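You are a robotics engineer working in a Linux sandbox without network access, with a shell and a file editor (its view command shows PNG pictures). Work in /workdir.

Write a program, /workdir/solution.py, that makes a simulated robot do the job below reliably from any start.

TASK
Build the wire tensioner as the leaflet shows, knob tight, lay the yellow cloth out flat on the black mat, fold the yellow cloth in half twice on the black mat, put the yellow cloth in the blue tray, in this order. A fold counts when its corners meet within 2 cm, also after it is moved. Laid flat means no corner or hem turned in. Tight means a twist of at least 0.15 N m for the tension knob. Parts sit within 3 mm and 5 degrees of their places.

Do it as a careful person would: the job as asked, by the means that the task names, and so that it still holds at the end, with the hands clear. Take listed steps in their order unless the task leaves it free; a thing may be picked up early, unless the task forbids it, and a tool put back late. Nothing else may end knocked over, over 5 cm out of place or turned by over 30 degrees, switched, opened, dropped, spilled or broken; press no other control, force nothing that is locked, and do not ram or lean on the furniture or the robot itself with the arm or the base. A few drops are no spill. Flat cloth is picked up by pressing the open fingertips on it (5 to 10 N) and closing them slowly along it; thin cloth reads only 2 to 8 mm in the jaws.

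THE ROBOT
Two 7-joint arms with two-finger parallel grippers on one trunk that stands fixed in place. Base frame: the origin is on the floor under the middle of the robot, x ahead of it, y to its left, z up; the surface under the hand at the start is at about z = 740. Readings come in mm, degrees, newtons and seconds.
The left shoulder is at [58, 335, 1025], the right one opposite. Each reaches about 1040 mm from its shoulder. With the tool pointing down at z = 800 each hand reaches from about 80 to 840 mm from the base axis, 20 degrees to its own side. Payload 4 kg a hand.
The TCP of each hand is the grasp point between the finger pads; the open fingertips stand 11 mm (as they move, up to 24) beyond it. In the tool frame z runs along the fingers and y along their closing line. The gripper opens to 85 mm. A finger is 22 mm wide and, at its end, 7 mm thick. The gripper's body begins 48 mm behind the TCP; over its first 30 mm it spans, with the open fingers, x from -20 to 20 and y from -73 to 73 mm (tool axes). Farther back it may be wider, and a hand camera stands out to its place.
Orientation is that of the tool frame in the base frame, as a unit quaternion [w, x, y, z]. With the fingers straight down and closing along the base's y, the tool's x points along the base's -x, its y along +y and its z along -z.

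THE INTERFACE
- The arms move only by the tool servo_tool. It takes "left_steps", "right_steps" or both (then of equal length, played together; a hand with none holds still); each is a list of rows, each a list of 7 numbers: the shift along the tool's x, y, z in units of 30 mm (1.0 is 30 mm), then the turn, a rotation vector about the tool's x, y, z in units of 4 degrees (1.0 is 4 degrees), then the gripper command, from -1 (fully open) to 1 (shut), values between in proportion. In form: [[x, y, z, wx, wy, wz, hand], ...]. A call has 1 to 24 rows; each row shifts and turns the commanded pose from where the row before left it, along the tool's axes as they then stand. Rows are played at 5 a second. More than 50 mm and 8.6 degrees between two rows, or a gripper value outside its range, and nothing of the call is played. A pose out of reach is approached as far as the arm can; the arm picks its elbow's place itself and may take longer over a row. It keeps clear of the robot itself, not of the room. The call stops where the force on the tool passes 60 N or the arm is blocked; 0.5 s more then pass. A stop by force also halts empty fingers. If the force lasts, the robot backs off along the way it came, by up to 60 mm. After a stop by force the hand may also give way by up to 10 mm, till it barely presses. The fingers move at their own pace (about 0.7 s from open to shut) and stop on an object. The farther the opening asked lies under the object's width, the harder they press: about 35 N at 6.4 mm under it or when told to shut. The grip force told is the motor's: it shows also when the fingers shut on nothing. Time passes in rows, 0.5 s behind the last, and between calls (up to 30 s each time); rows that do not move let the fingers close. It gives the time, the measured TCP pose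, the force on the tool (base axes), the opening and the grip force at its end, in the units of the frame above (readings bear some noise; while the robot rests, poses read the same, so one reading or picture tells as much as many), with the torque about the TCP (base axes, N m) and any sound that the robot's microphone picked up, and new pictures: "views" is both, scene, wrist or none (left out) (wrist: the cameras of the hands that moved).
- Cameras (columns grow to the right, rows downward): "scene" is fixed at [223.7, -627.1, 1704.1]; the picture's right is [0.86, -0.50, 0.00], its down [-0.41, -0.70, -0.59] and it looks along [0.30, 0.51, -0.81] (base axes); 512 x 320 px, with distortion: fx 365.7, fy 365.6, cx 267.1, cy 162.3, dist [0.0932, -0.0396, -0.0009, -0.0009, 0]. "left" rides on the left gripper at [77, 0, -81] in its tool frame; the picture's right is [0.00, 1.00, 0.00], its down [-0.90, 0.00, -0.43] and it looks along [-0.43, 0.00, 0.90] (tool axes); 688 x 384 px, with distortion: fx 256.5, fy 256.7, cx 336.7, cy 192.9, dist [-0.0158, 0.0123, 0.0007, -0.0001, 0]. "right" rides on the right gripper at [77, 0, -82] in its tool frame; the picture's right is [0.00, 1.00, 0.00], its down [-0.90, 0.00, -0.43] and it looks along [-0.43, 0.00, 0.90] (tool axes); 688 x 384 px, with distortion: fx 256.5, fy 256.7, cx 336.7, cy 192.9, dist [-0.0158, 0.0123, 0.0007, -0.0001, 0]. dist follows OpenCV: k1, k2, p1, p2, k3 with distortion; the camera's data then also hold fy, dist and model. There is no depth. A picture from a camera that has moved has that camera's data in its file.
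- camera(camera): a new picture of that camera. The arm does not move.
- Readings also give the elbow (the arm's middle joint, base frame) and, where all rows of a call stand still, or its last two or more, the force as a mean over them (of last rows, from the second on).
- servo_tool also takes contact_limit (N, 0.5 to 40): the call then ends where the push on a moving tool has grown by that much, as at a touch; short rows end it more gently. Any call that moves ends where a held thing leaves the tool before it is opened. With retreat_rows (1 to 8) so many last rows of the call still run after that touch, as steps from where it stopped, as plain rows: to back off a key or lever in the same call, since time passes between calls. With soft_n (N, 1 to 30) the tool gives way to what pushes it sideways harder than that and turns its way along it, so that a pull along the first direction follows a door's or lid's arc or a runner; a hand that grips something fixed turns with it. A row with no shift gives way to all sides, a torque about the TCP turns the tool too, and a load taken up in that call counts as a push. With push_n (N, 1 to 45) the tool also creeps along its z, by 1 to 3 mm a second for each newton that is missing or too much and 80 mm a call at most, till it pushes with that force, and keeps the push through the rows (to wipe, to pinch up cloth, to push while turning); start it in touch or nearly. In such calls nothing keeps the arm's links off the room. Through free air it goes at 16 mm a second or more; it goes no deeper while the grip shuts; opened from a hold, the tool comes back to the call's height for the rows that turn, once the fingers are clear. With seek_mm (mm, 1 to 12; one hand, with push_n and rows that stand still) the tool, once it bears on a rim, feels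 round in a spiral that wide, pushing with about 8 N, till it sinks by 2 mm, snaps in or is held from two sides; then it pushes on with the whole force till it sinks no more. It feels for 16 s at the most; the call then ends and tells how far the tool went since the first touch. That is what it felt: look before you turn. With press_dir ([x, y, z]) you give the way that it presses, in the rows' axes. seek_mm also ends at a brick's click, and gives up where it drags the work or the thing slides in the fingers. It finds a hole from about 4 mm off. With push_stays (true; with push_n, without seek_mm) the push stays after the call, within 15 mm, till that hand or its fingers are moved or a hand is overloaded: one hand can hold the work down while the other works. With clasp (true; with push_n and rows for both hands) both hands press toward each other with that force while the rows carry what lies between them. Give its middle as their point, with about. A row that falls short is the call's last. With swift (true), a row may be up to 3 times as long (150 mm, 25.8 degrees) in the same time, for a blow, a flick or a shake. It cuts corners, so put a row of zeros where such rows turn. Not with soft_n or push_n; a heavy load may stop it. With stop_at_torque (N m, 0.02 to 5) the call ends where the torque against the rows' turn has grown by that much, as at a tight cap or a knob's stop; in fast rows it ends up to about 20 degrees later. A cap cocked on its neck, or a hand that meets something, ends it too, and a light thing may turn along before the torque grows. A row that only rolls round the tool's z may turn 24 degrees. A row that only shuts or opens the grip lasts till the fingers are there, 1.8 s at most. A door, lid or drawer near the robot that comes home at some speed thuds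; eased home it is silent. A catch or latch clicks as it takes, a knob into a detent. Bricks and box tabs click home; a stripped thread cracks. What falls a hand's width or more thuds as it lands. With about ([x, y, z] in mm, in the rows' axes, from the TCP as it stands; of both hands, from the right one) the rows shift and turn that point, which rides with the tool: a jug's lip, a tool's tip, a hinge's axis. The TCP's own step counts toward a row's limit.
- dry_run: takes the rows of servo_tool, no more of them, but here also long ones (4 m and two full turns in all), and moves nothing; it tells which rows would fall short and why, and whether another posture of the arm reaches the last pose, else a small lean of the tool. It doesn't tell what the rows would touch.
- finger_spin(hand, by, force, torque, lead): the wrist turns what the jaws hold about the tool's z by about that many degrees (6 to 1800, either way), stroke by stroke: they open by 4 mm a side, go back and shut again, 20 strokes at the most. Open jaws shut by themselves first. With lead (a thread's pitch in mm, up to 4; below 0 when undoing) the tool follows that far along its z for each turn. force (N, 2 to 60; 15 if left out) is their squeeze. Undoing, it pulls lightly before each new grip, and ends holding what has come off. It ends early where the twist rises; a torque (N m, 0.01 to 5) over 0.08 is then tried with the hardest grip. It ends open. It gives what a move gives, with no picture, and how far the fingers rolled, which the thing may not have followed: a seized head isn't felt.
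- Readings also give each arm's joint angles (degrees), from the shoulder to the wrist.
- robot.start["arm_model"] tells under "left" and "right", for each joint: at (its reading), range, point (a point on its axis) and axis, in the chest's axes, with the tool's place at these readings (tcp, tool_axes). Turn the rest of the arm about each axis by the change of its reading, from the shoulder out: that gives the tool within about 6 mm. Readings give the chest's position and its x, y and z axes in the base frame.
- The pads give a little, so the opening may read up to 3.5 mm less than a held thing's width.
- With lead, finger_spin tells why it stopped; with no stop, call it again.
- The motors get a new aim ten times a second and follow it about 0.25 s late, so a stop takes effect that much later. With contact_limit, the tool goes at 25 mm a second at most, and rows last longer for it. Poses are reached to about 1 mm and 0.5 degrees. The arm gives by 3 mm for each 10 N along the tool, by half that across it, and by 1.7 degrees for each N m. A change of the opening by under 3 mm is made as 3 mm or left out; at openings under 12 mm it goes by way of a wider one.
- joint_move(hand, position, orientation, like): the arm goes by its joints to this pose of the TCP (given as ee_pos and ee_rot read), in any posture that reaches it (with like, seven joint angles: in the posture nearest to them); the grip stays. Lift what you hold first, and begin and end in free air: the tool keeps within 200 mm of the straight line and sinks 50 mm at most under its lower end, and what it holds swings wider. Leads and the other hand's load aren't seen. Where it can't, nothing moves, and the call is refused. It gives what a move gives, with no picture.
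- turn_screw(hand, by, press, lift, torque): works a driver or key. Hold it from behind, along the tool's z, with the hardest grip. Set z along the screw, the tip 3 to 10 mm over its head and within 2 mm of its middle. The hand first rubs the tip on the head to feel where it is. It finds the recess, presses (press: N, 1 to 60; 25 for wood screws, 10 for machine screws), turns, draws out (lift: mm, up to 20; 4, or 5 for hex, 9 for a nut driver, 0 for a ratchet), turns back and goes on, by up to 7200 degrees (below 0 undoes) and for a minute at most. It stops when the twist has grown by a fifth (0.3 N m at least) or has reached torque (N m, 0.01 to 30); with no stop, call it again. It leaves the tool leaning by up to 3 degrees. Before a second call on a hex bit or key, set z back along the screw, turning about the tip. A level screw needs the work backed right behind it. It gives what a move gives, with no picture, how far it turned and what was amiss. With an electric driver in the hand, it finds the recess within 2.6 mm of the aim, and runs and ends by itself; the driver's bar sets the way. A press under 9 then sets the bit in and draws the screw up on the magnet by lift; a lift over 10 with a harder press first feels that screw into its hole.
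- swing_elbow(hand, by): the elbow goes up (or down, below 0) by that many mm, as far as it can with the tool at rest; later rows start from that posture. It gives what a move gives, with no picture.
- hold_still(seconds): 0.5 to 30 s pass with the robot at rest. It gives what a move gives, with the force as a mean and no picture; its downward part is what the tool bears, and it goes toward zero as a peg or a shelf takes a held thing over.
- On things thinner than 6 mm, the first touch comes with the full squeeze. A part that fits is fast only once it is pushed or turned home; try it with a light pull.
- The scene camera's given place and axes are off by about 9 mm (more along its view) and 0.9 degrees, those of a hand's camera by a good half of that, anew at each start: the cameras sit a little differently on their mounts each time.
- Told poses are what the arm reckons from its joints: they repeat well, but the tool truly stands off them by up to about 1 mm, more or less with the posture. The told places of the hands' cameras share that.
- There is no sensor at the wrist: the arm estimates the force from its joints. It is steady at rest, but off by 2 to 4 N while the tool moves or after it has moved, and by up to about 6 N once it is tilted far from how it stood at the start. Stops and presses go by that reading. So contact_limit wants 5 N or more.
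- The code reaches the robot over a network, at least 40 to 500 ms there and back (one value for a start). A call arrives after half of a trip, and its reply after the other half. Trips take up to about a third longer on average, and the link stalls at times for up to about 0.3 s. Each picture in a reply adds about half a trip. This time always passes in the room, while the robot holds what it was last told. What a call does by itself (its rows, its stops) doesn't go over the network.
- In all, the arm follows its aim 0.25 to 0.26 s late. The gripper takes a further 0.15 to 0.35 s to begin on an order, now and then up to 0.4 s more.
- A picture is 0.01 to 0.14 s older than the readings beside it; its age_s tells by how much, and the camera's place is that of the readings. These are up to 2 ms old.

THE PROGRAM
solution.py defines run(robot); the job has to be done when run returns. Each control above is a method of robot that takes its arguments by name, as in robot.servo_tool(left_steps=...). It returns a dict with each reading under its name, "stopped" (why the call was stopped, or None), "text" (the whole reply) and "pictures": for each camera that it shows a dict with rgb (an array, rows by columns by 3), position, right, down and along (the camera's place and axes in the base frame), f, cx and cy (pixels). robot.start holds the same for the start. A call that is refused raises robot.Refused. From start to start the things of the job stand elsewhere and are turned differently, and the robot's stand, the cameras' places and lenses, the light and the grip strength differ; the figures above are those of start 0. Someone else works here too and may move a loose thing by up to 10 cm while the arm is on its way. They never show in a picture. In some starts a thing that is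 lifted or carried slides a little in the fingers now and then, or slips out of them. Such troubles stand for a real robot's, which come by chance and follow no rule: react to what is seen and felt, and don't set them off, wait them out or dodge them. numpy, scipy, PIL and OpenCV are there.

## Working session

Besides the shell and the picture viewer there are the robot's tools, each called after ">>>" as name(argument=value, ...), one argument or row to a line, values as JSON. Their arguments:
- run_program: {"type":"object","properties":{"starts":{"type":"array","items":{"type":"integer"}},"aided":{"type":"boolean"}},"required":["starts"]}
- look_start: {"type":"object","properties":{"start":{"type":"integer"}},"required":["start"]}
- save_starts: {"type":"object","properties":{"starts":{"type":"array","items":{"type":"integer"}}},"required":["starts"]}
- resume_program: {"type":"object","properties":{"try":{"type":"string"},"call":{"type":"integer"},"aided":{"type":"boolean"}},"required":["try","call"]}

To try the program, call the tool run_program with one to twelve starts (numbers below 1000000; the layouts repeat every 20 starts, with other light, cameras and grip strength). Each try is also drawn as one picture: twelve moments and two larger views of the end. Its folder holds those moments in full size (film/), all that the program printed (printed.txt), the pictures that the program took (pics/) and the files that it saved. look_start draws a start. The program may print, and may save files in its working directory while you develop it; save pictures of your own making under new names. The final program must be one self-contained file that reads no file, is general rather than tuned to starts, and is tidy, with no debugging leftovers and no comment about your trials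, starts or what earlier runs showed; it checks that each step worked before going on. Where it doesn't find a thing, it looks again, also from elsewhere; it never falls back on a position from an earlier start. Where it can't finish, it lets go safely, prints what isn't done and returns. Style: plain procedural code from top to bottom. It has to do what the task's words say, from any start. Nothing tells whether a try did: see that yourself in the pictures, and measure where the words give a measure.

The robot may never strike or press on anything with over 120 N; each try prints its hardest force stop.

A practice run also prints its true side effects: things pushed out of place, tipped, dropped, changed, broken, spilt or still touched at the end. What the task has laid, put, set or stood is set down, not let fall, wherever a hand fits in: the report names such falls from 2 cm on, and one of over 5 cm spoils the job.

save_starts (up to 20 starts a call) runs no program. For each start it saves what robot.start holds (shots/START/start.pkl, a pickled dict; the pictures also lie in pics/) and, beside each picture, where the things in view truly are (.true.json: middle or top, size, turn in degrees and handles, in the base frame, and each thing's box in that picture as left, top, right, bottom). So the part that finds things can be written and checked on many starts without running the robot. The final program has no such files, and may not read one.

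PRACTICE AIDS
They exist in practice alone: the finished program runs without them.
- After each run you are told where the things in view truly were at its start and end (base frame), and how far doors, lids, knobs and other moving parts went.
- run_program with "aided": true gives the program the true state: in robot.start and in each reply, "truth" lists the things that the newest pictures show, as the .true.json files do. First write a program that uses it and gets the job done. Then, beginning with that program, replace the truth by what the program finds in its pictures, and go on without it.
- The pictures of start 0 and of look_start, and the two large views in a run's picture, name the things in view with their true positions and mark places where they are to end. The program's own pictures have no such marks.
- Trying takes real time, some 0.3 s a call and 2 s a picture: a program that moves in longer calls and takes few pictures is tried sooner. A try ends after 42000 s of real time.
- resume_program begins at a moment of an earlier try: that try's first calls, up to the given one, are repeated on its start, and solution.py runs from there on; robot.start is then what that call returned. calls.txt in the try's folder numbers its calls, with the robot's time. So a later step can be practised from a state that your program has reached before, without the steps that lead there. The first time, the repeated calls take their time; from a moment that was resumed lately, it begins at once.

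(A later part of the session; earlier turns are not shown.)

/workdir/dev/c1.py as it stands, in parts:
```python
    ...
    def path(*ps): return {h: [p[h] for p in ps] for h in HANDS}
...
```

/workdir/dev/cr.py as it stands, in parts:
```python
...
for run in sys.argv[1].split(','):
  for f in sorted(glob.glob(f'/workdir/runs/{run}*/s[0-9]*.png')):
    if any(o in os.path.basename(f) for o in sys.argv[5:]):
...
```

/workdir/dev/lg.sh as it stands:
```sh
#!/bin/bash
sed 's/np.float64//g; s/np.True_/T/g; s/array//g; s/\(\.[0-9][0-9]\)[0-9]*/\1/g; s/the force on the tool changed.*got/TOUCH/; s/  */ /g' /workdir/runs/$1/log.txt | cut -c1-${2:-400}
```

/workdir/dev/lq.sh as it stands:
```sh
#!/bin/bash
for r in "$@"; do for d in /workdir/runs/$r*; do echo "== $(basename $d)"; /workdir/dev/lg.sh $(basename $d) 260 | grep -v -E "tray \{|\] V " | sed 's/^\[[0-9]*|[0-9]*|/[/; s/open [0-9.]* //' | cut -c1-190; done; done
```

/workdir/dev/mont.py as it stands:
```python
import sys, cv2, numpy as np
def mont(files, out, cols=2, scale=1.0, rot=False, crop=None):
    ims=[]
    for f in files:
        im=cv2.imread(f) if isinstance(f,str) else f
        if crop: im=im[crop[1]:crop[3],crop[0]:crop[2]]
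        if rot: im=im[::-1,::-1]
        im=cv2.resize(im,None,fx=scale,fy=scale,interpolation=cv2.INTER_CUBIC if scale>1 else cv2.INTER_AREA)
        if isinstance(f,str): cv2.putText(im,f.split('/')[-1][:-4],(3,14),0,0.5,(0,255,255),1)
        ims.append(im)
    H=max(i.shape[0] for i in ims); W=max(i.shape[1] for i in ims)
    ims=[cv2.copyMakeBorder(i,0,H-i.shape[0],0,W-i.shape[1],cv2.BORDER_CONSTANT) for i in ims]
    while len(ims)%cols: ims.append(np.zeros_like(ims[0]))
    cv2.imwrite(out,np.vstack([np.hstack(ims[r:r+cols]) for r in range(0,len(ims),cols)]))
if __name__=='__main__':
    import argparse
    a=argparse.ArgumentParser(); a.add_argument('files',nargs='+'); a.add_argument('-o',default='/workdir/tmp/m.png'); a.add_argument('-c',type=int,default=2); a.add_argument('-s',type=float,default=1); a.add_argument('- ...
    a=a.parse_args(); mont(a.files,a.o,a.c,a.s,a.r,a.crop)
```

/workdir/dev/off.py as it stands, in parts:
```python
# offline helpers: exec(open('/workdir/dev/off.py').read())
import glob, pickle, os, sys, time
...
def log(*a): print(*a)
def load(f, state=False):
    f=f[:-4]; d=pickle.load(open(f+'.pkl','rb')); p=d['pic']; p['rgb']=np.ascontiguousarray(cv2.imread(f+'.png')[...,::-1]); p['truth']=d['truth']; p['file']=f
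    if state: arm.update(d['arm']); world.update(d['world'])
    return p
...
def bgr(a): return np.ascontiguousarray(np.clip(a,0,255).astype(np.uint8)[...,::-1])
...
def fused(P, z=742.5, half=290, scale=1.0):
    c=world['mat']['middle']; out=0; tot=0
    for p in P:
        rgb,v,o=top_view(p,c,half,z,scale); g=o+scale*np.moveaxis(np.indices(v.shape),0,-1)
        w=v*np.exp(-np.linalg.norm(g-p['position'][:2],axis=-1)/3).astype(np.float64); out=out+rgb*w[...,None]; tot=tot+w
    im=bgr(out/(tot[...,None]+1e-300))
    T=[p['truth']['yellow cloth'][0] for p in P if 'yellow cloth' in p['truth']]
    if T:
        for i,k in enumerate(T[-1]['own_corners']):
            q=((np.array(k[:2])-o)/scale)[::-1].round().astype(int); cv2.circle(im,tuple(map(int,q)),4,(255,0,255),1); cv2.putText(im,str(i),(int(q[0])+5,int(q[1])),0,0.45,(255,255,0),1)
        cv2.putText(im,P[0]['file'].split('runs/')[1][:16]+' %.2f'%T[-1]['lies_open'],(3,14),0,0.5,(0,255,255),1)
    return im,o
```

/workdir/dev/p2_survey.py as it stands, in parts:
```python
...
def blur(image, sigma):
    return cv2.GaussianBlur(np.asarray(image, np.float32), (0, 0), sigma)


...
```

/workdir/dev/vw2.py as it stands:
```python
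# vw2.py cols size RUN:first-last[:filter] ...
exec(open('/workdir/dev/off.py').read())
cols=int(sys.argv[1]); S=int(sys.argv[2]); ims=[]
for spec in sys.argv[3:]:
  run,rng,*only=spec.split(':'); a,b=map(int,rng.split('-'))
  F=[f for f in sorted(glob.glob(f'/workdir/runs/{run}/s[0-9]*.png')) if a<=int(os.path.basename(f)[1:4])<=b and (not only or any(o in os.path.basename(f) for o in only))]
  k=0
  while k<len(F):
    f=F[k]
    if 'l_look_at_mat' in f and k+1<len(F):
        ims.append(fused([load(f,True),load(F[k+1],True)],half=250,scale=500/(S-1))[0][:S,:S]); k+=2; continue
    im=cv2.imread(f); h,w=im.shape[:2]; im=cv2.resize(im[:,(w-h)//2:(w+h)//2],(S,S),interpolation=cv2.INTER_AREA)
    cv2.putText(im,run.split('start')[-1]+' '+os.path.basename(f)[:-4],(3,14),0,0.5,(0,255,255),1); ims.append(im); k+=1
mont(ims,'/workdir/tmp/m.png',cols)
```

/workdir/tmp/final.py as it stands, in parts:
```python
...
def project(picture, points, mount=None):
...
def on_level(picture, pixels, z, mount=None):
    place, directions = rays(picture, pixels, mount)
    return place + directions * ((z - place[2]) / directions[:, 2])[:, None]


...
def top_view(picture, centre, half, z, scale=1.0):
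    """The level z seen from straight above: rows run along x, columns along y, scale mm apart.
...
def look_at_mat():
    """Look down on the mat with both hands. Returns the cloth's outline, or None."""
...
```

View /workdir/tmp/m1.png

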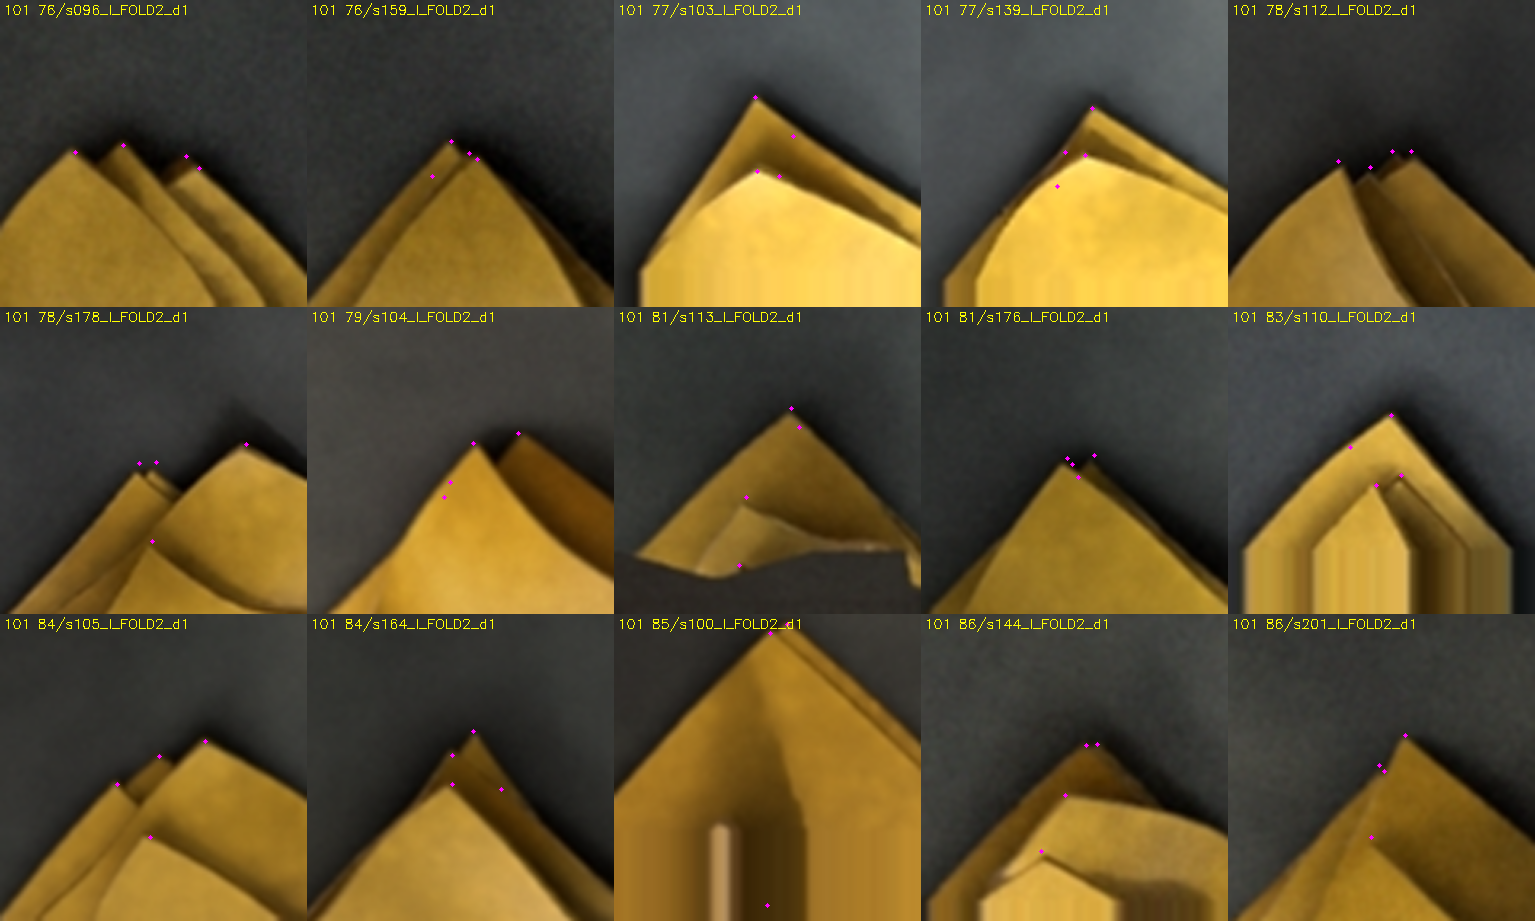

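View /workdir/tmp/m.png

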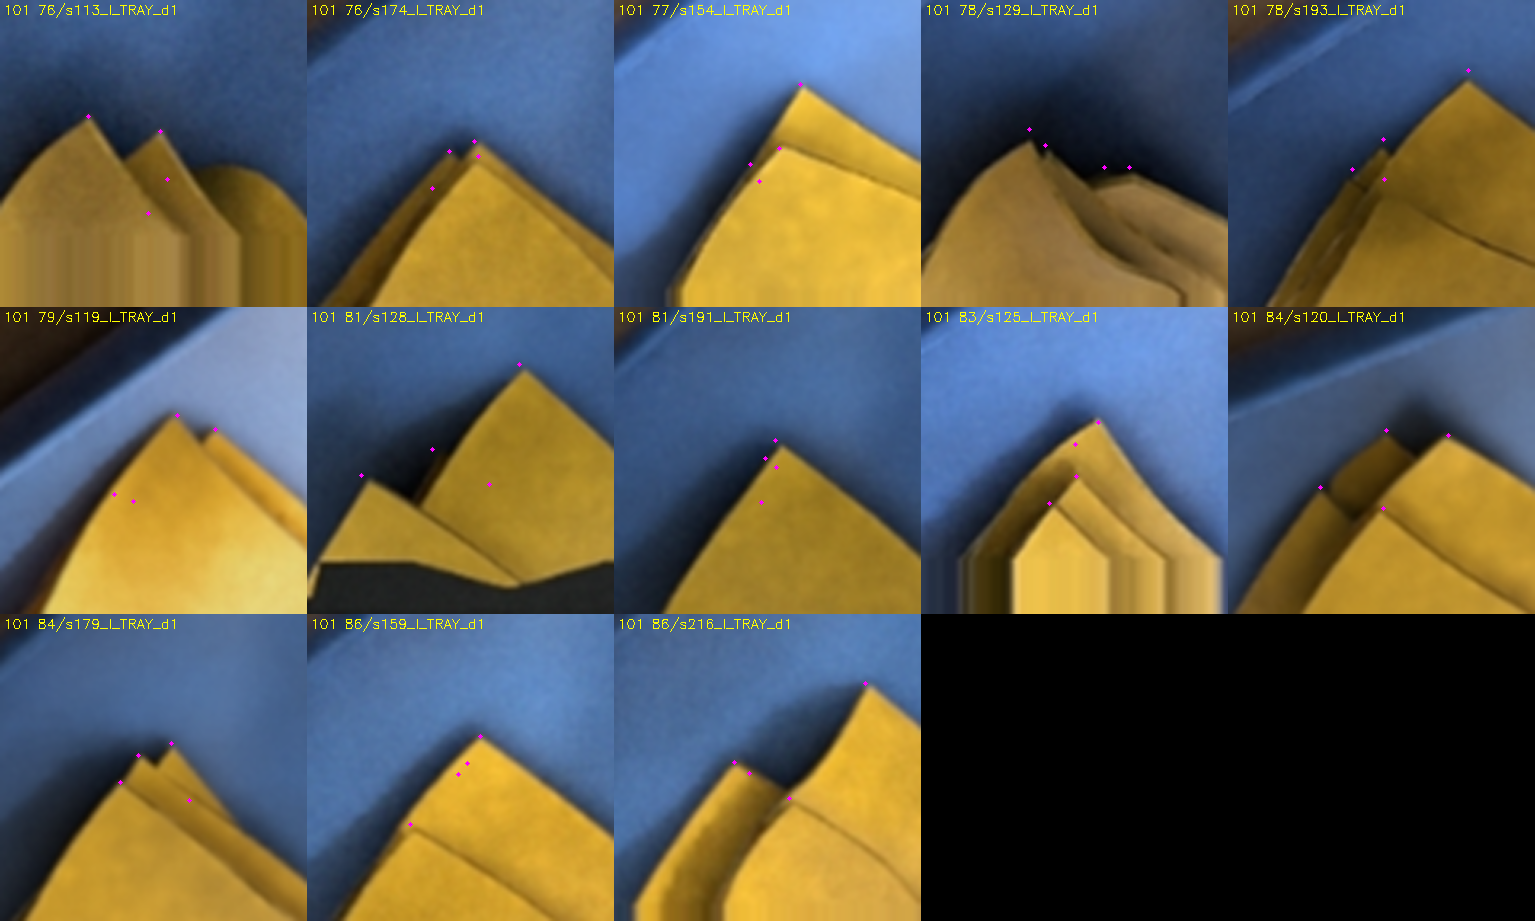

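```bash
cd /workdir/dev; cat > tv.py <<'E'
# tv.py RUNS cols half zoom names: rectified, contrast-stretched top views round the true corners
exec(open('/workdir/dev/off.py').read())
ims=[]; H=int(sys.argv[3]); Z=float(sys.argv[4])
for run in sys.argv[1].split(','):
  for f in sorted(glob.glob(f'/workdir/runs/{run}*/s[0-9]*.png')):
    if any(o in os.path.basename(f) for o in sys.argv[5:]):
        p=load(f,True)
        if 'yellow cloth' not in p['truth']: continue
        c=np.array(p['truth']['yellow cloth'][0]['own_corners']); m=np.median(c,0); z=c[:,2].min()+3
        rgb,v,o=top_view(p,m,H,z,1/Z); g=np.log(rgb[...,0]+rgb[...,1]+8); g=blur(g,0.5*Z); hp=g-blur(g,3*Z)
        im=bgr(np.repeat((128+900*hp)[...,None],3,-1)*v[...,None])
        q=on_level(p,project(p,c),z)[:,:2]
        for k in q: cv2.circle(im,tuple(int(t) for t in ((k-o)*Z)[::-1]),2,(255,0,255),-1)
        cv2.putText(im,f.split('runs/')[1].replace('_start',' ')[:-4],(3,14),0,0.45,(0,255,255),1); ims.append(im)
mont(ims,'/workdir/tmp/m.png',int(sys.argv[2]))
E
python3 tv.py 101 7 36 3 FOLD2_d0 TRAY_d0; sed -n '/^def blur/,/^def rectangle_of/p' p2_survey.py
```

```text
def blur(image, sigma):
    return cv2.GaussianBlur(np.asarray(image, np.float32), (0, 0), sigma)


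def disc_kernel(radius):
    return cv2.getStructuringElement(cv2.MORPH_ELLIPSE, (2 * radius + 1, 2 * radius + 1))


def opened(mask, radius):
    return cv2.morphologyEx(mask.astype(np.uint8), cv2.MORPH_OPEN, disc_kernel(radius)) > 0


def closed(mask, radius):
    return cv2.morphologyEx(mask.astype(np.uint8), cv2.MORPH_CLOSE, disc_kernel(radius)) > 0


def largest(mask):
    labels, count = ndimage.label(mask)
    return labels == 1 + np.argmax(np.bincount(labels.ravel())[1:]) if count else mask


def rectangle_of(mask, origin, scale):
```

View /workdir/tmp/m.png

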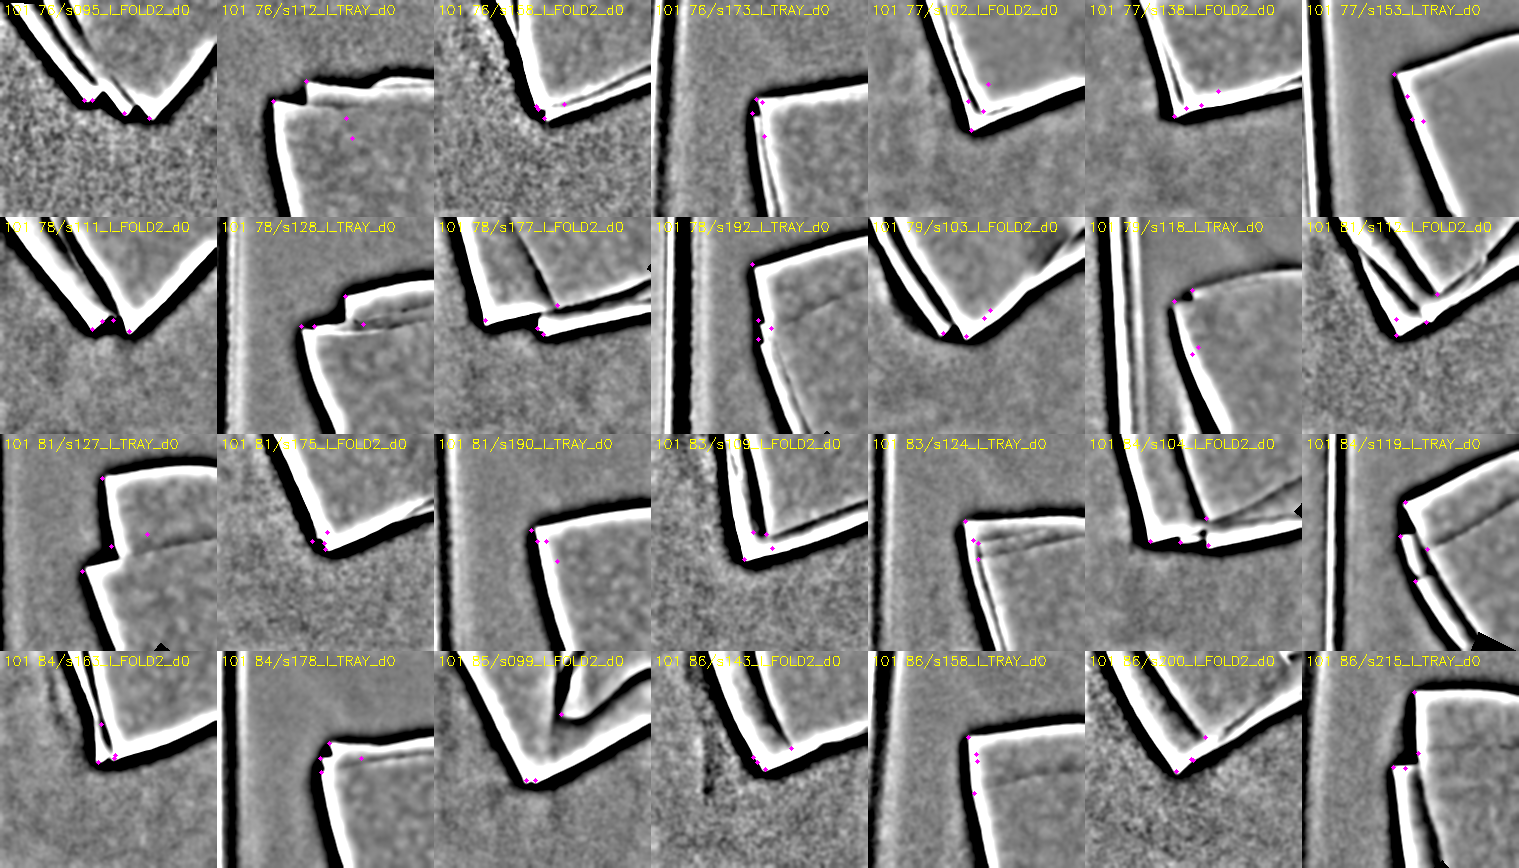

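```bash
cd /workdir/dev; ./lg.sh 101_start79 170 | sed -n '/TRAY/,$p' | sed 's/^\[[0-9]*|[0-9]*|/[/' | head -30; ls ../runs/101_start79/*.png | tail -32 | xargs -n1 basename | tr '\n' ' '; python3 vw2.py 2>&1 | tail -1; cat full.py | head -5
```

```text
[s117] TRAY [334, 267, 745] [[0, 4, 2], [10, 20, 0], [14, 13, 0]] tip [[153, -8, -270], [156, -15, -270]] max 22 open 0.26 top 770.0 gap [85.1, 85.1]
[s119] inside 11
[s119] folded? [ 6.4 -20.7 10.6 -26.6] 0.95 3.0 True
[s121] VIEW [[318, 258, 745], [314, 264, 745], [333, 266, 747], [336, 264, 745]] 0.26 770.0 [85.1, 85.1]
[s123] pinched [('left', 2.1, ([352., 309., 772., 147., -0., 0.]))]
[s123] !! stopped in row 17 (left hand): the held thing left the tool; the commanded pose is now the measured one
[s158] TROUBLE the yellow cloth could not be picked up
[s158] posture left [-144.9 -10.2 -114.3 98.3 -9.6 77.5 122.4] [ 381. 430.4 1060.3 89.8 -0. -0.2]
[s158] DONE ['lay the cloth out flat', 'fold the cloth twice', 'put the cloth in the tray']
s127_l_corner_pinch.png s128_l_corner_pinch.png s129_l_find_heap.png s130_l_corner_pinch.png s131_l_corner_pinch.png s132_l_corner_pinch.png s133_l_corner_pinch.png s134_l_find_heap.png s135_l_corner_pinch.png s136_l_corner_pinch.png s137_l_corner_pinch.png s138_l_corner_pinch.png s139_l_find_heap.png s140_l_corner_pinch.png s141_l_corner_pinch.png s142_l_corner_pinch.png s143_l_corner_pinch.png s144_l_find_heap.png s145_l_corner_pinch.png s146_l_corner_pinch.png s147_l_corner_pinch.png s148_l_corner_pinch.png s149_l_find_heap.png s150_l_corner_pinch.png s151_l_corner_pinch.png s152_l_corner_pinch.png s153_l_corner_pinch.png s154_l_find_heap.png s155_l_corner_pinch.png s156_l_corner_pinch.png s157_l_corner_pinch.png s158_l_corner_pinch.png IndexError: list index out of range
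# full.py RUN cols scale names...: whole pictures
exec(open('/workdir/dev/off.py').read())
ims=[]; sc=float(sys.argv[3])
for run in sys.argv[1].split(','):
  for f in sorted(glob.glob(f'/workdir/runs/{run}/s[0-9]*.png')):
```

```bash
cd /workdir/dev; ./lg.sh 101_start88 150 | sed -n '/BUILT/,$p' | sed 's/^\[[0-9]*|[0-9]*|/[/' | grep -E "corner [0-9].*missing ([6-9]|[1-9][0-9])\.|nip|choice|edge|no room|pull|FLAT" | cut -c1-70 | tr '\n' ';'
```

```text
[s71] choice 0.49 0 0.5 True (False, 30, (1.0), 240, False);[s73] choice 0.46 1 0.45 False (True, 40, (-1.0), 340.0, False);[s75] choice 0.43 2 0.15 True (False, -35, (1.0), 240, False);[s77] choice 0.48 3 0.21 False (True, -48, (-1.0), 340.0, False);[s79] choice 0.5 0 0.52 False (True, 22, (1.0), 300.0, False);[s84] corner 3 own 2 missing 7.7 in 1 z 3;[s85] nip 5.5;[s85] edge 0.0;[s88] pull [np.False_, T];[s90] pull [np.False_];[s92] choice 0.96 0 0.58 False (True, 4, (-1.0), 340.0, True);[s94] pull [T, np.False_];[s96] pull [T];[s98] choice 0.97 1 0.9 False (True, -4, (1.0), 300.0, True);[s103] corner 3 own 2 missing 9.0 in 4 z 2;[s104] nip 3.1;[s104] edge 6.7;[s105] nip 8.9;[s107] choice 0.65 2 0.8 False (True, 78, (1.0), 340.0, False);[s113] corner 0 own 2 missing 12.8 in 9 z 7;[s113] nip 2.4;[s113] edge 3.1;[s114] nip 3.1;[s116] choice 0.87 3 0.5 False (True, 3, (1.0), 340.0, True);[s118] pull [np.False_, T];[s120] pull [np.False_];[s122] choice 0.98 4 0.69 False (True, -5, (-1.0), 340.0, True);[s124] pull [T, np.False_];[s126] pull [T];[s128] choice 0.96 5 0.92 False (True, 5, (1.0), 340.0, True);
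```

```bash
cd /workdir/dev; ./lg.sh 101_start88 190 | sed -n '/s81\]/,$p' | sed 's/^\[[0-9]*|[0-9]*|/[/' | grep -E "flat\?|true" | uniq | cut -c1-130; python3 vw2.py 6 260 101_start88:80-130; cp ../tmp/m.png ../tmp/m1.png; python3 full.py 101_start79 3 0.7 s123 s124 s125 s126 s127 s128
```

```text
[s81] true open 0.93 top 22 short [1, 34, 41, 16]
[s81] flat? [ 1.6 15.9 49.9 21.9] True 7.1 0.90 [(3.1), (4.4), (3.0), (3.8)]
[s88] true open 0.96 top 14 short [0, 38, 19, 21]
[s88] flat? [ 1. 19.6 19.1 24.7] True 11.5 0.93 [(3.2), (4.3), (3.7), (1.8)]
[s90] true open 1.00 top 8 short [-1, 36, 9, 2]
[s90] flat? [-1.1 0.6 8.5 23.5] True 12.2 0.97 [(2.8), (4.3), (4.2), (2.2)]
[s92] true open 0.99 top 10 short [-3, 32, 9, 0]
[s92] flat? [-2.5 0.1 7.9 21.9] True 10.5 0.96 [(4.0), (4.6), (4.2), (2.8)]
[s94] true open 0.93 top 18 short [2, 43, 41, 3]
[s94] flat? [ 1.9 2. 27. 29.3] True 14.9 0.89 [(3.3), (3.7), (3.3), (3.7)]
[s96] true open 0.94 top 18 short [-3, 36, 43, 1]
[s96] flat? [-2.5 -0.3 27. 23.6] False 8.6 0.91 [(3.9), (3.9), (3.9), (6.3)]
[s98] true open 1.00 top 18 short [-3, 32, 11, -2]
[s98] flat? [-3.9 -1.4 14.2 18.9] True 9.7 0.97 [(4.4), (3.6), (3.6), (3.1)]
[s100] true open 0.97 top 18 short [7, 31, 25, 6]
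[s100] flat? [ 4.2 6.3 30.9 19.4] False 14.9 0.93 [(4.3), (6.5), (1.8), (4.0)]
[s109] true open 0.97 top 15 short [20, 42, 17, 9]
[s109] flat? [28. 19.8 7.5 14.3] False 10.7 0.94 [(4.2), (5.2), (2.2)]
[s116] true open 0.89 top 24 short [19, 70, 50, 18]
[s116] flat? [43.9 18.7 15.7 44.1] False 10.8 0.86 [(0.6), (3.7), (4.7), (2.6)]
[s118] true open 0.97 top 18 short [5, 35, 7, 25]
[s118] flat? [28. 4.6 22.6 10.5] True 5.3 0.94 [(3.2), (3.2), (3.3), (1.6)]
[s120] true open 1.00 top 18 short [2, 27, 7, 4]
[s120] flat? [21.2 1.5 2.8 10.7] True 8.3 0.97 [(1.6), (2.8), (3.1), (2.1)]
[s122] true open 1.00 top 10 short [3, 32, 4, 2]
[s122] flat? [17.2 2.6 1.8 6.4] True 8.5 0.97 [(2.6), (2.7), (3.8), (3.2)]
[s124] true open 0.93 top 21 short [4, 32, 18, 13]
[s124] flat? [17. 5.2 13.2 15.8] True 15.8 0.91 [(4.1), (2.8), (3.0), (3.4)]
[s126] true open 0.95 top 17 short [5, 31, 10, 7]
[s126] flat? [17.8 4.4 6.6 8.2] True 8.8 0.93 [(4.1), (2.4), (3.1), (5.0)]
[s128] true open 0.97 top 18 short [2, 32, 8, 2]
[s128] flat? [16.9 1.5 2.6 7.3] True 9.2 0.95 [(2.9), (3.1), (3.2), (4.1)]
```

View /workdir/tmp/m1.png

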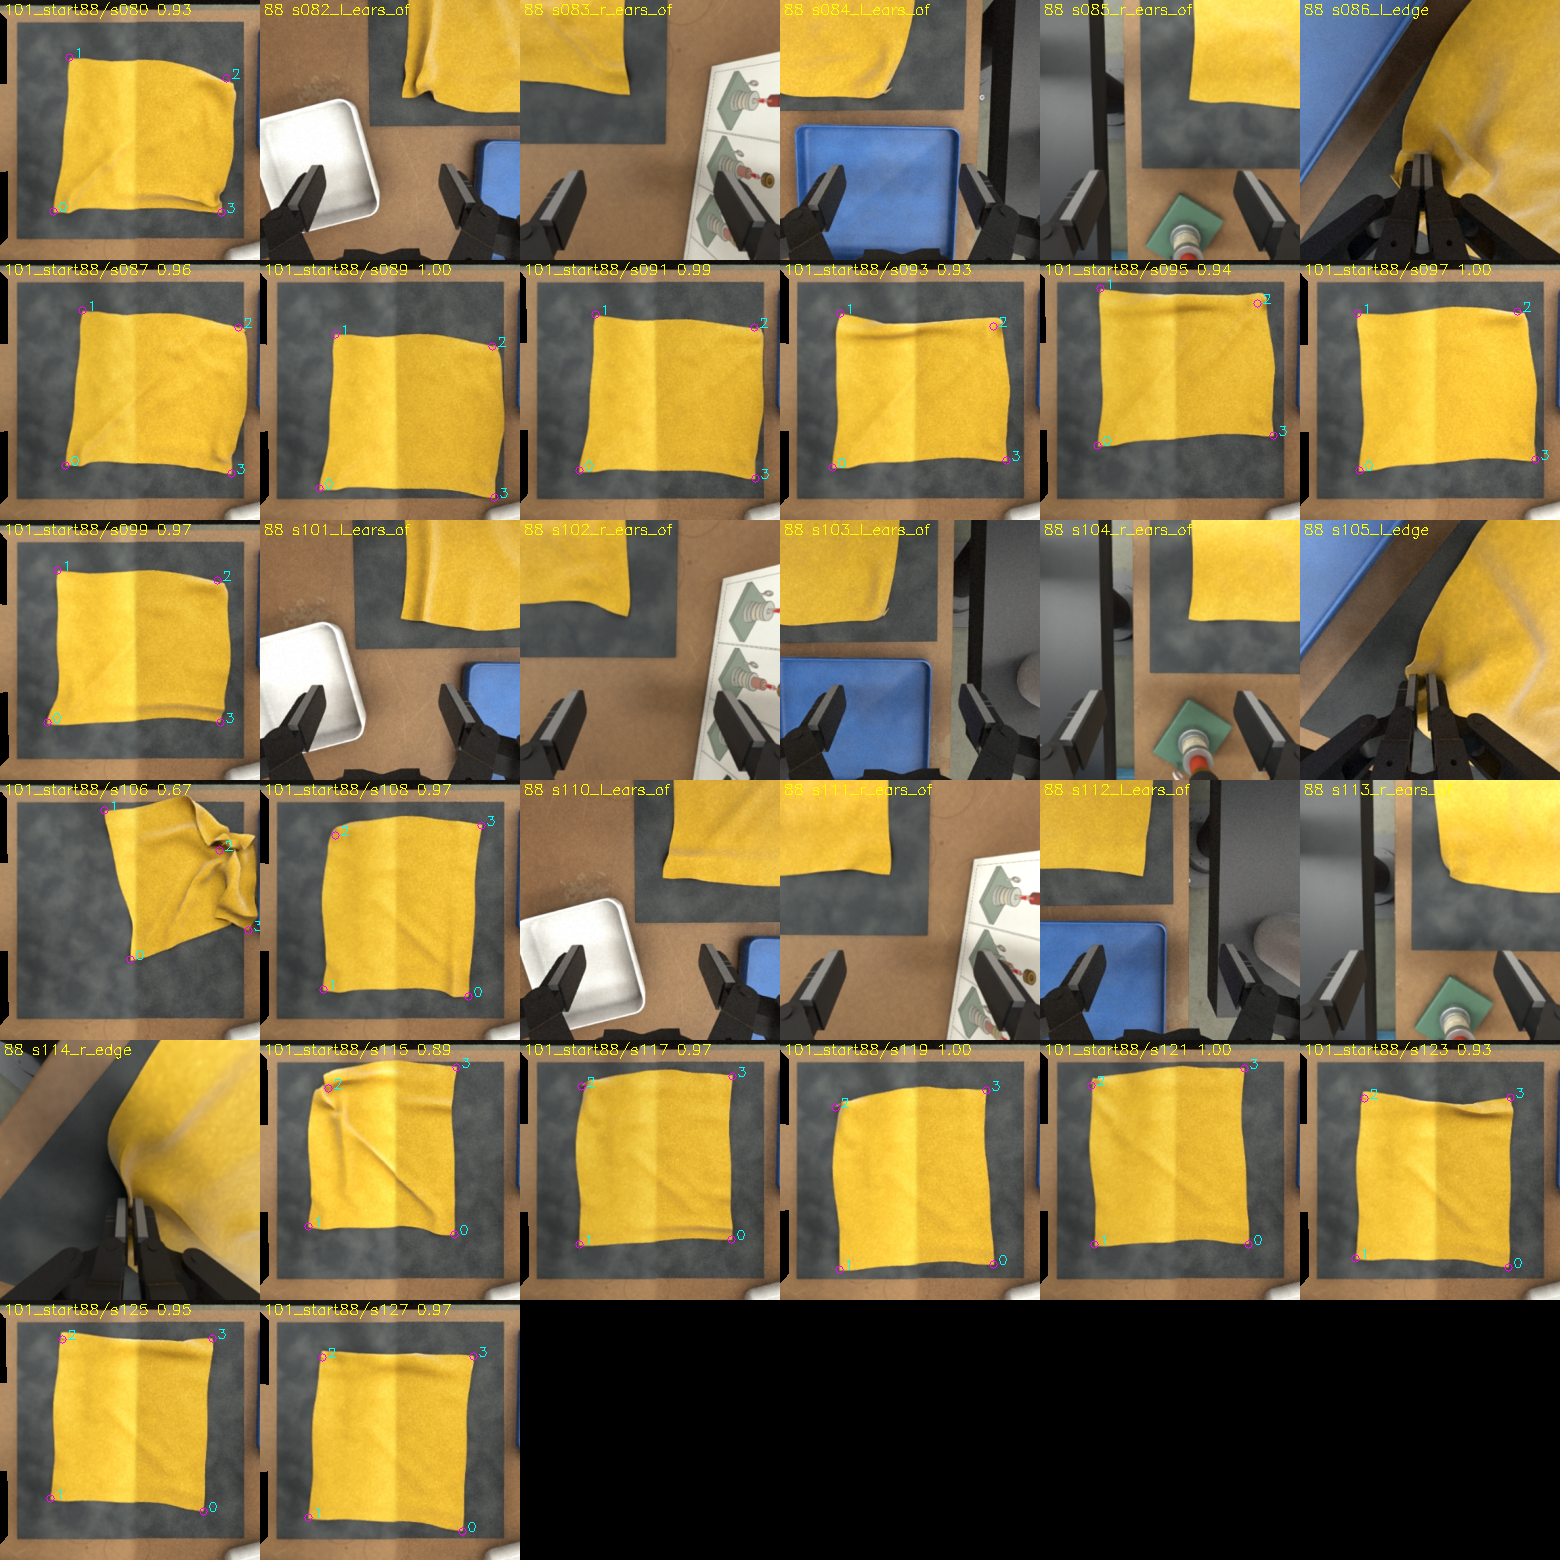

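View /workdir/tmp/m.png

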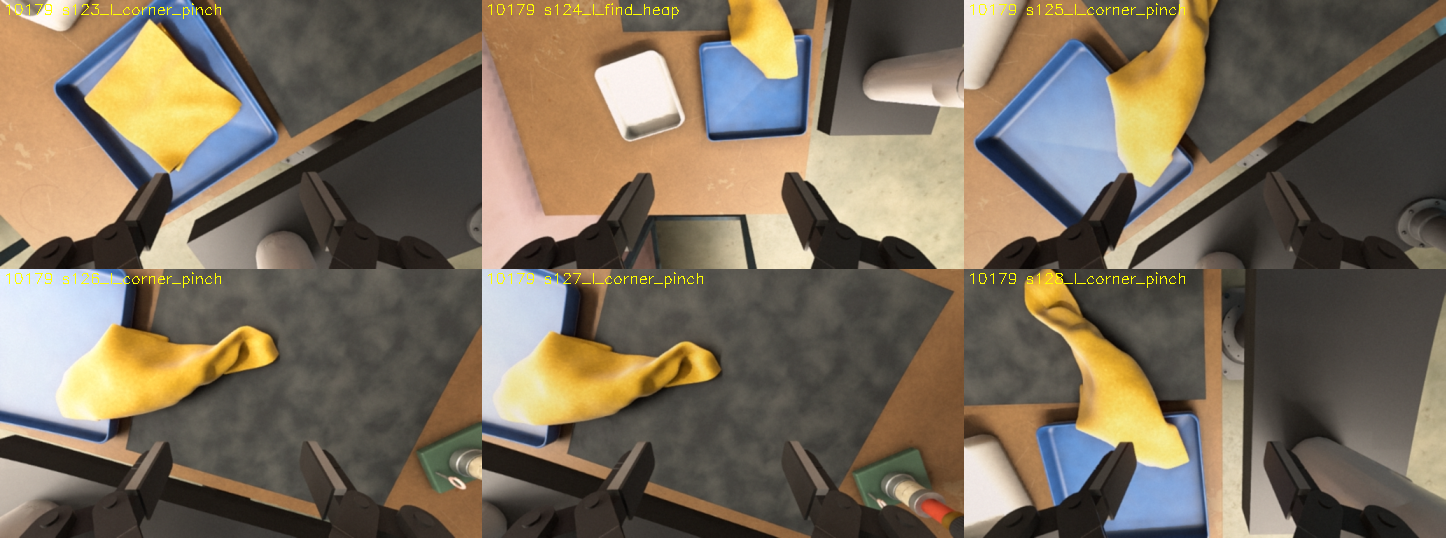

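```bash
cd /workdir/dev; ./lg.sh 101_start88 170 | sed -n '/BUILT/,/s81\]/p' | sed 's/^\[[0-9]*|[0-9]*|/[/' | grep -E "pinched|VIEW|!!"; cat zc.py; cat > zk.py <<'E'
# zk.py RUN_startN corner half zoom cols a-b|names : crops round one true corner
exec(open('/workdir/dev/off.py').read())
ims=[]; H=int(sys.argv[1]); Z=float(sys.argv[2])
for spec in sys.argv[4:]:
  run,k,nums=spec.split(':')
  for n in nums.split(','):
    f=glob.glob(f'/workdir/runs/{run}/s%03d*.png'%int(n))[0]; p=load(f,True)
    if 'yellow cloth' not in p['truth']: continue
    c=np.array(p['truth']['yellow cloth'][0]['own_corners'])[int(k)]; q=project(p,c); m=np.clip(q,0,(687,383))
    im=bgr(cv2.resize(cv2.getRectSubPix(p['rgb'],(2*H,2*H),tuple(map(float,m))),None,fx=Z,fy=Z,interpolation=cv2.INTER_CUBIC))
    cv2.circle(im,tuple(int(v) for v in (q-m+H)*Z),2,(255,0,255),-1)
    cv2.putText(im,f.split('runs/')[1].replace('_start',' ')[:-4],(3,14),0,0.45,(0,255,255),1); ims.append(im)
mont(ims,'/workdir/tmp/m.png',int(sys.argv[3]))
E
python3 zk.py 36 3.5 6 101_start88:2:70,71,72,73,74,75,76,77,78,79,84,103,113,86,105,114
```

```text
[s69] pinched [('left', 1.9, ([712., 291., 776., 155., 0., -1.]))]
[s71] VIEW [[614, 213, 743], [429, 98, 743], [468, -49, 743], [641, 76, 743]] 0.51 782.0 [85.2, 85.2]
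[s71] pinched [('left', 3.6, ([606., 188., 768., 68., -0., 0.])), ('right', 8.9, ([ 440., -92., 769., -126., 0., -0.]))]
[s73] VIEW [[557, 242, 754], [407, 21, 745], [514, -97, 743], [377, 19, 745]] 0.47 768.0 [85.2, 85.2]
[s73] pinched [('left', 3.1, ([565., 216., 766., 106., -0., -0.])), ('right', 4.1, ([431., 47., 769., -56., 0., -0.]))]
[s75] VIEW [[289, 204, 752], [307, -68, 773], [489, -97, 743], [298, -78, 743]] 0.46 775.0 [84.7, 85.2]
[s75] pinched [('left', 3.1, ([307., 182., 766., 138., 0., -0.])), ('right', 4.1, ([ 515., -106., 769., -66., 0., -1.]))]
[s77] VIEW [[572, 255, 771], [430, 20, 747], [572, -128, 746], [388, 14, 753]] 0.5 771.0 [84.7, 85.2]
[s77] pinched [('left', 2.4, ([411., 14., 768., 179., -0., -0.]))]
[s79] VIEW [[503, -83, 750], [379, 23, 766], [455, 53, 760], [617, 217, 744]] 0.52 782.0 [85.2, 85.2]
[s79] pinched [('left', 3.6, ([593., 164., 768., 161., 0., -0.])), ('right', 1.9, ([ 512., -26., 768., -195., -0., -0.]))]
[s81] VIEW [[603, -98, 743], [306, -67, 743], [346, 236, 746], [605, 226, 743]] 0.93 764.0 [85.2, 85.2]
# zc.py RUN first last corners: zoom on true corners in overview pictures
exec(open('/workdir/dev/off.py').read())
run=sys.argv[1]; a,b=int(sys.argv[2]),int(sys.argv[3]); ids=[int(c) for c in sys.argv[4]]
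F=[f for f in sorted(glob.glob(f'/workdir/runs/{run}/s[0-9]*look_at_mat.png')) if a<=int(os.path.basename(f)[1:4])<=b]
ims=[]
for i in ids:
  for k in range(0,len(F)-1,2):
    P=[load(F[k],True),load(F[k+1],True)]
    T=[p['truth']['yellow cloth'][0] for p in P if 'yellow cloth' in p['truth']][-1]; c=np.array(T['own_corners'][i])
    p=min(P,key=lambda p:distance(p['position'],c))
    rgb,v,o=top_view(p,c[:2],60,743,0.5); im=bgr(rgb); cv2.circle(im,(120,120),3,(255,0,255),1)
    cv2.putText(im,'%s c%d z%.0f'%(os.path.basename(F[k])[:4],i,c[2]),(3,14),0,0.5,(255,255,0),1); ims.append(im)
mont(ims,'/workdir/tmp/m.png',min(8,len(F)//2))
```

View /workdir/tmp/m.png

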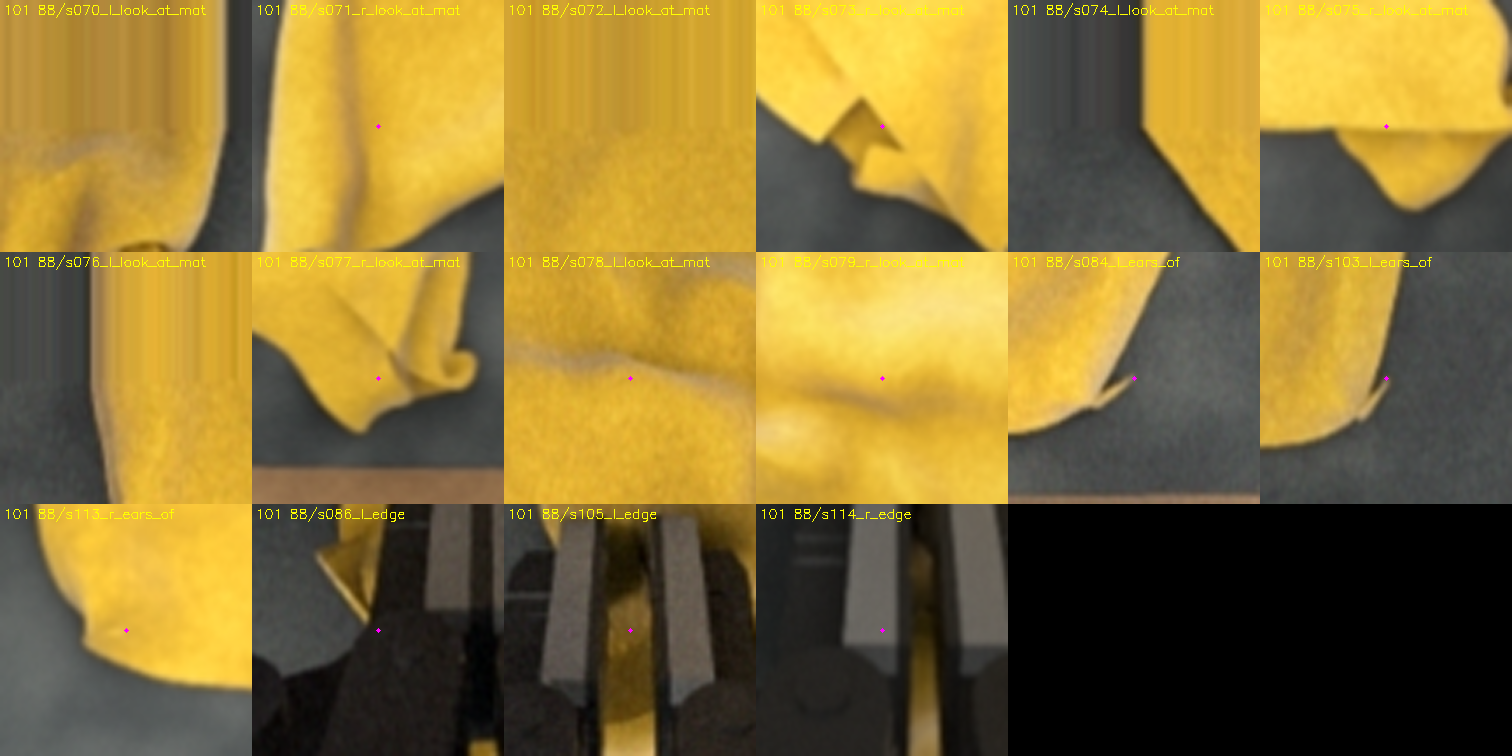

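```bash
cd /workdir/dev; for n in 82 86; do ./lg.sh 101_start$n 150 | sed -n '/BUILT/,$p' | sed 's/^\[[0-9]*|[0-9]*|s/[/' | grep -E "corner [0-9].*missing ([6-9]|[1-9][0-9])\.|nip|choice|\] edge [0-9]|no room|FLAT|shear|FOLD1" | sed 's/choice \([0-9.]*\).*/ch \1/; s/corner . //; s/open.*short//; s/\(FOLD1\).*/\1/' | tr '\n' ';'; echo; echo; done
cat > fv.py <<'E'
exec(open('/workdir/dev/off.py').read())
ims=[]
for d in sorted(glob.glob('/workdir/runs/%s*'%sys.argv[1])):
    F=sorted(glob.glob(d+'/s[0-9]*look_at_mat.png'))[:2]
    if len(F)==2: ims.append(cv2.resize(fused([load(f,True) for f in F])[0],(260,260)))
mont(ims,'/workdir/tmp/m.png',6)
E
python3 fv.py 101
```

```text
[68] ch 0.59;[76] own 1 missing 24.5 in 22 z 0;[76] nip 0.0;[76] edge 2.6;[77] nip 2.9;[79] ch 0.58;[81] ch 0.52;[83] ch 0.42;[85] ch 0.5;[89] own 1 missing 17.3 in 13 z 0;[90] own 3 missing 12.3 in 12 z 0;[91] nip 2.6;[91] edge 2.6;[92] nip 1.9;[92] nip 0.0;[92] edge 2.9;[93] nip 1.6;[97] own 1 missing 15.7 in 1 z 0;[99] nip 1.9;[103] own 1 missing 14.0 in 6 z 0;[105] nip 0.0;[105] edge 1.9;[106] nip 1.9;[112] FLAT;[112] shear 15.4 4.0 12.3  [1, 5, 3, 4];[114] shear 3.7 6.6 0.1  [3, 5, 4, 9];[116] shear 3.8 9.3 0.6  [4, 7, 4, 9];[118] shear -0.0 10.7 -3.5  [6, 7, 4, 10];[120] shear 0.7 12.5 -2.9  [5, 9, 4, 12];[124] ch 0.93;[134] FLAT;[134] shear 5.7 4.0 2.0  [0, 4, 1, 4];[136] shear 2.5 6.2 -0.3  [0, 2, 3, 7];[138] shear 2.3 8.4 -0.8  [1, 3, 4, 9];[140] shear -0.8 9.7 -4.5  [3, 4, 3, 9];[142] shear -0.6 11.0 -3.9  [3, 7, 3, 11];

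[66] ch 0.61;[71] own 3 missing 13.7 in 27 z 0;[74] nip 1.2;[77] own 3 missing 27.8 in 27 z 2;[80] nip 2.1;[80] edge 2.8;[81] nip 2.8;[83] ch 0.56;[89] ch 0.89;[92] own 3 missing 26.8 in 24 z 0;[95] nip 2.1;[95] edge 2.8;[96] nip 4.4;[98] ch 0.52;[100] ch 0.8;[102] ch 0.94;[104] ch 0.95;[111] own 3 missing 8.0 in -1 z 8;[112] nip 1.2;[118] FLAT;[118] shear 16.4 4.0 14.1  [1, 2, 12, 8];[120] shear 6.9 7.6 4.4  [1, 0, 10, 6];[122] shear -1.9 8.5 -3.9  [5, 3, 13, 11];[124] shear -1.9 9.4 -3.8  [4, 1, 13, 12];[126] shear -2.7 10.1 -4.1  [5, 1, 12, 11];[128] FOLD1;[130] edge 2.3;[165] ch 0.46;[173] FLAT;[173] shear 6.6 4.0 4.8  [3, 7, 2, 4];[175] shear 2.3 6.2 0.4  [2, 7, 2, 4];[177] shear -2.4 7.0 -3.1  [2, 9, 3, 6];[179] shear -2.0 7.9 -3.5  [2, 9, 3, 5];[181] shear -1.6 8.9 -3.5  [3, 8, 3, 5];[185] FOLD1;[187] edge 2.8;
```

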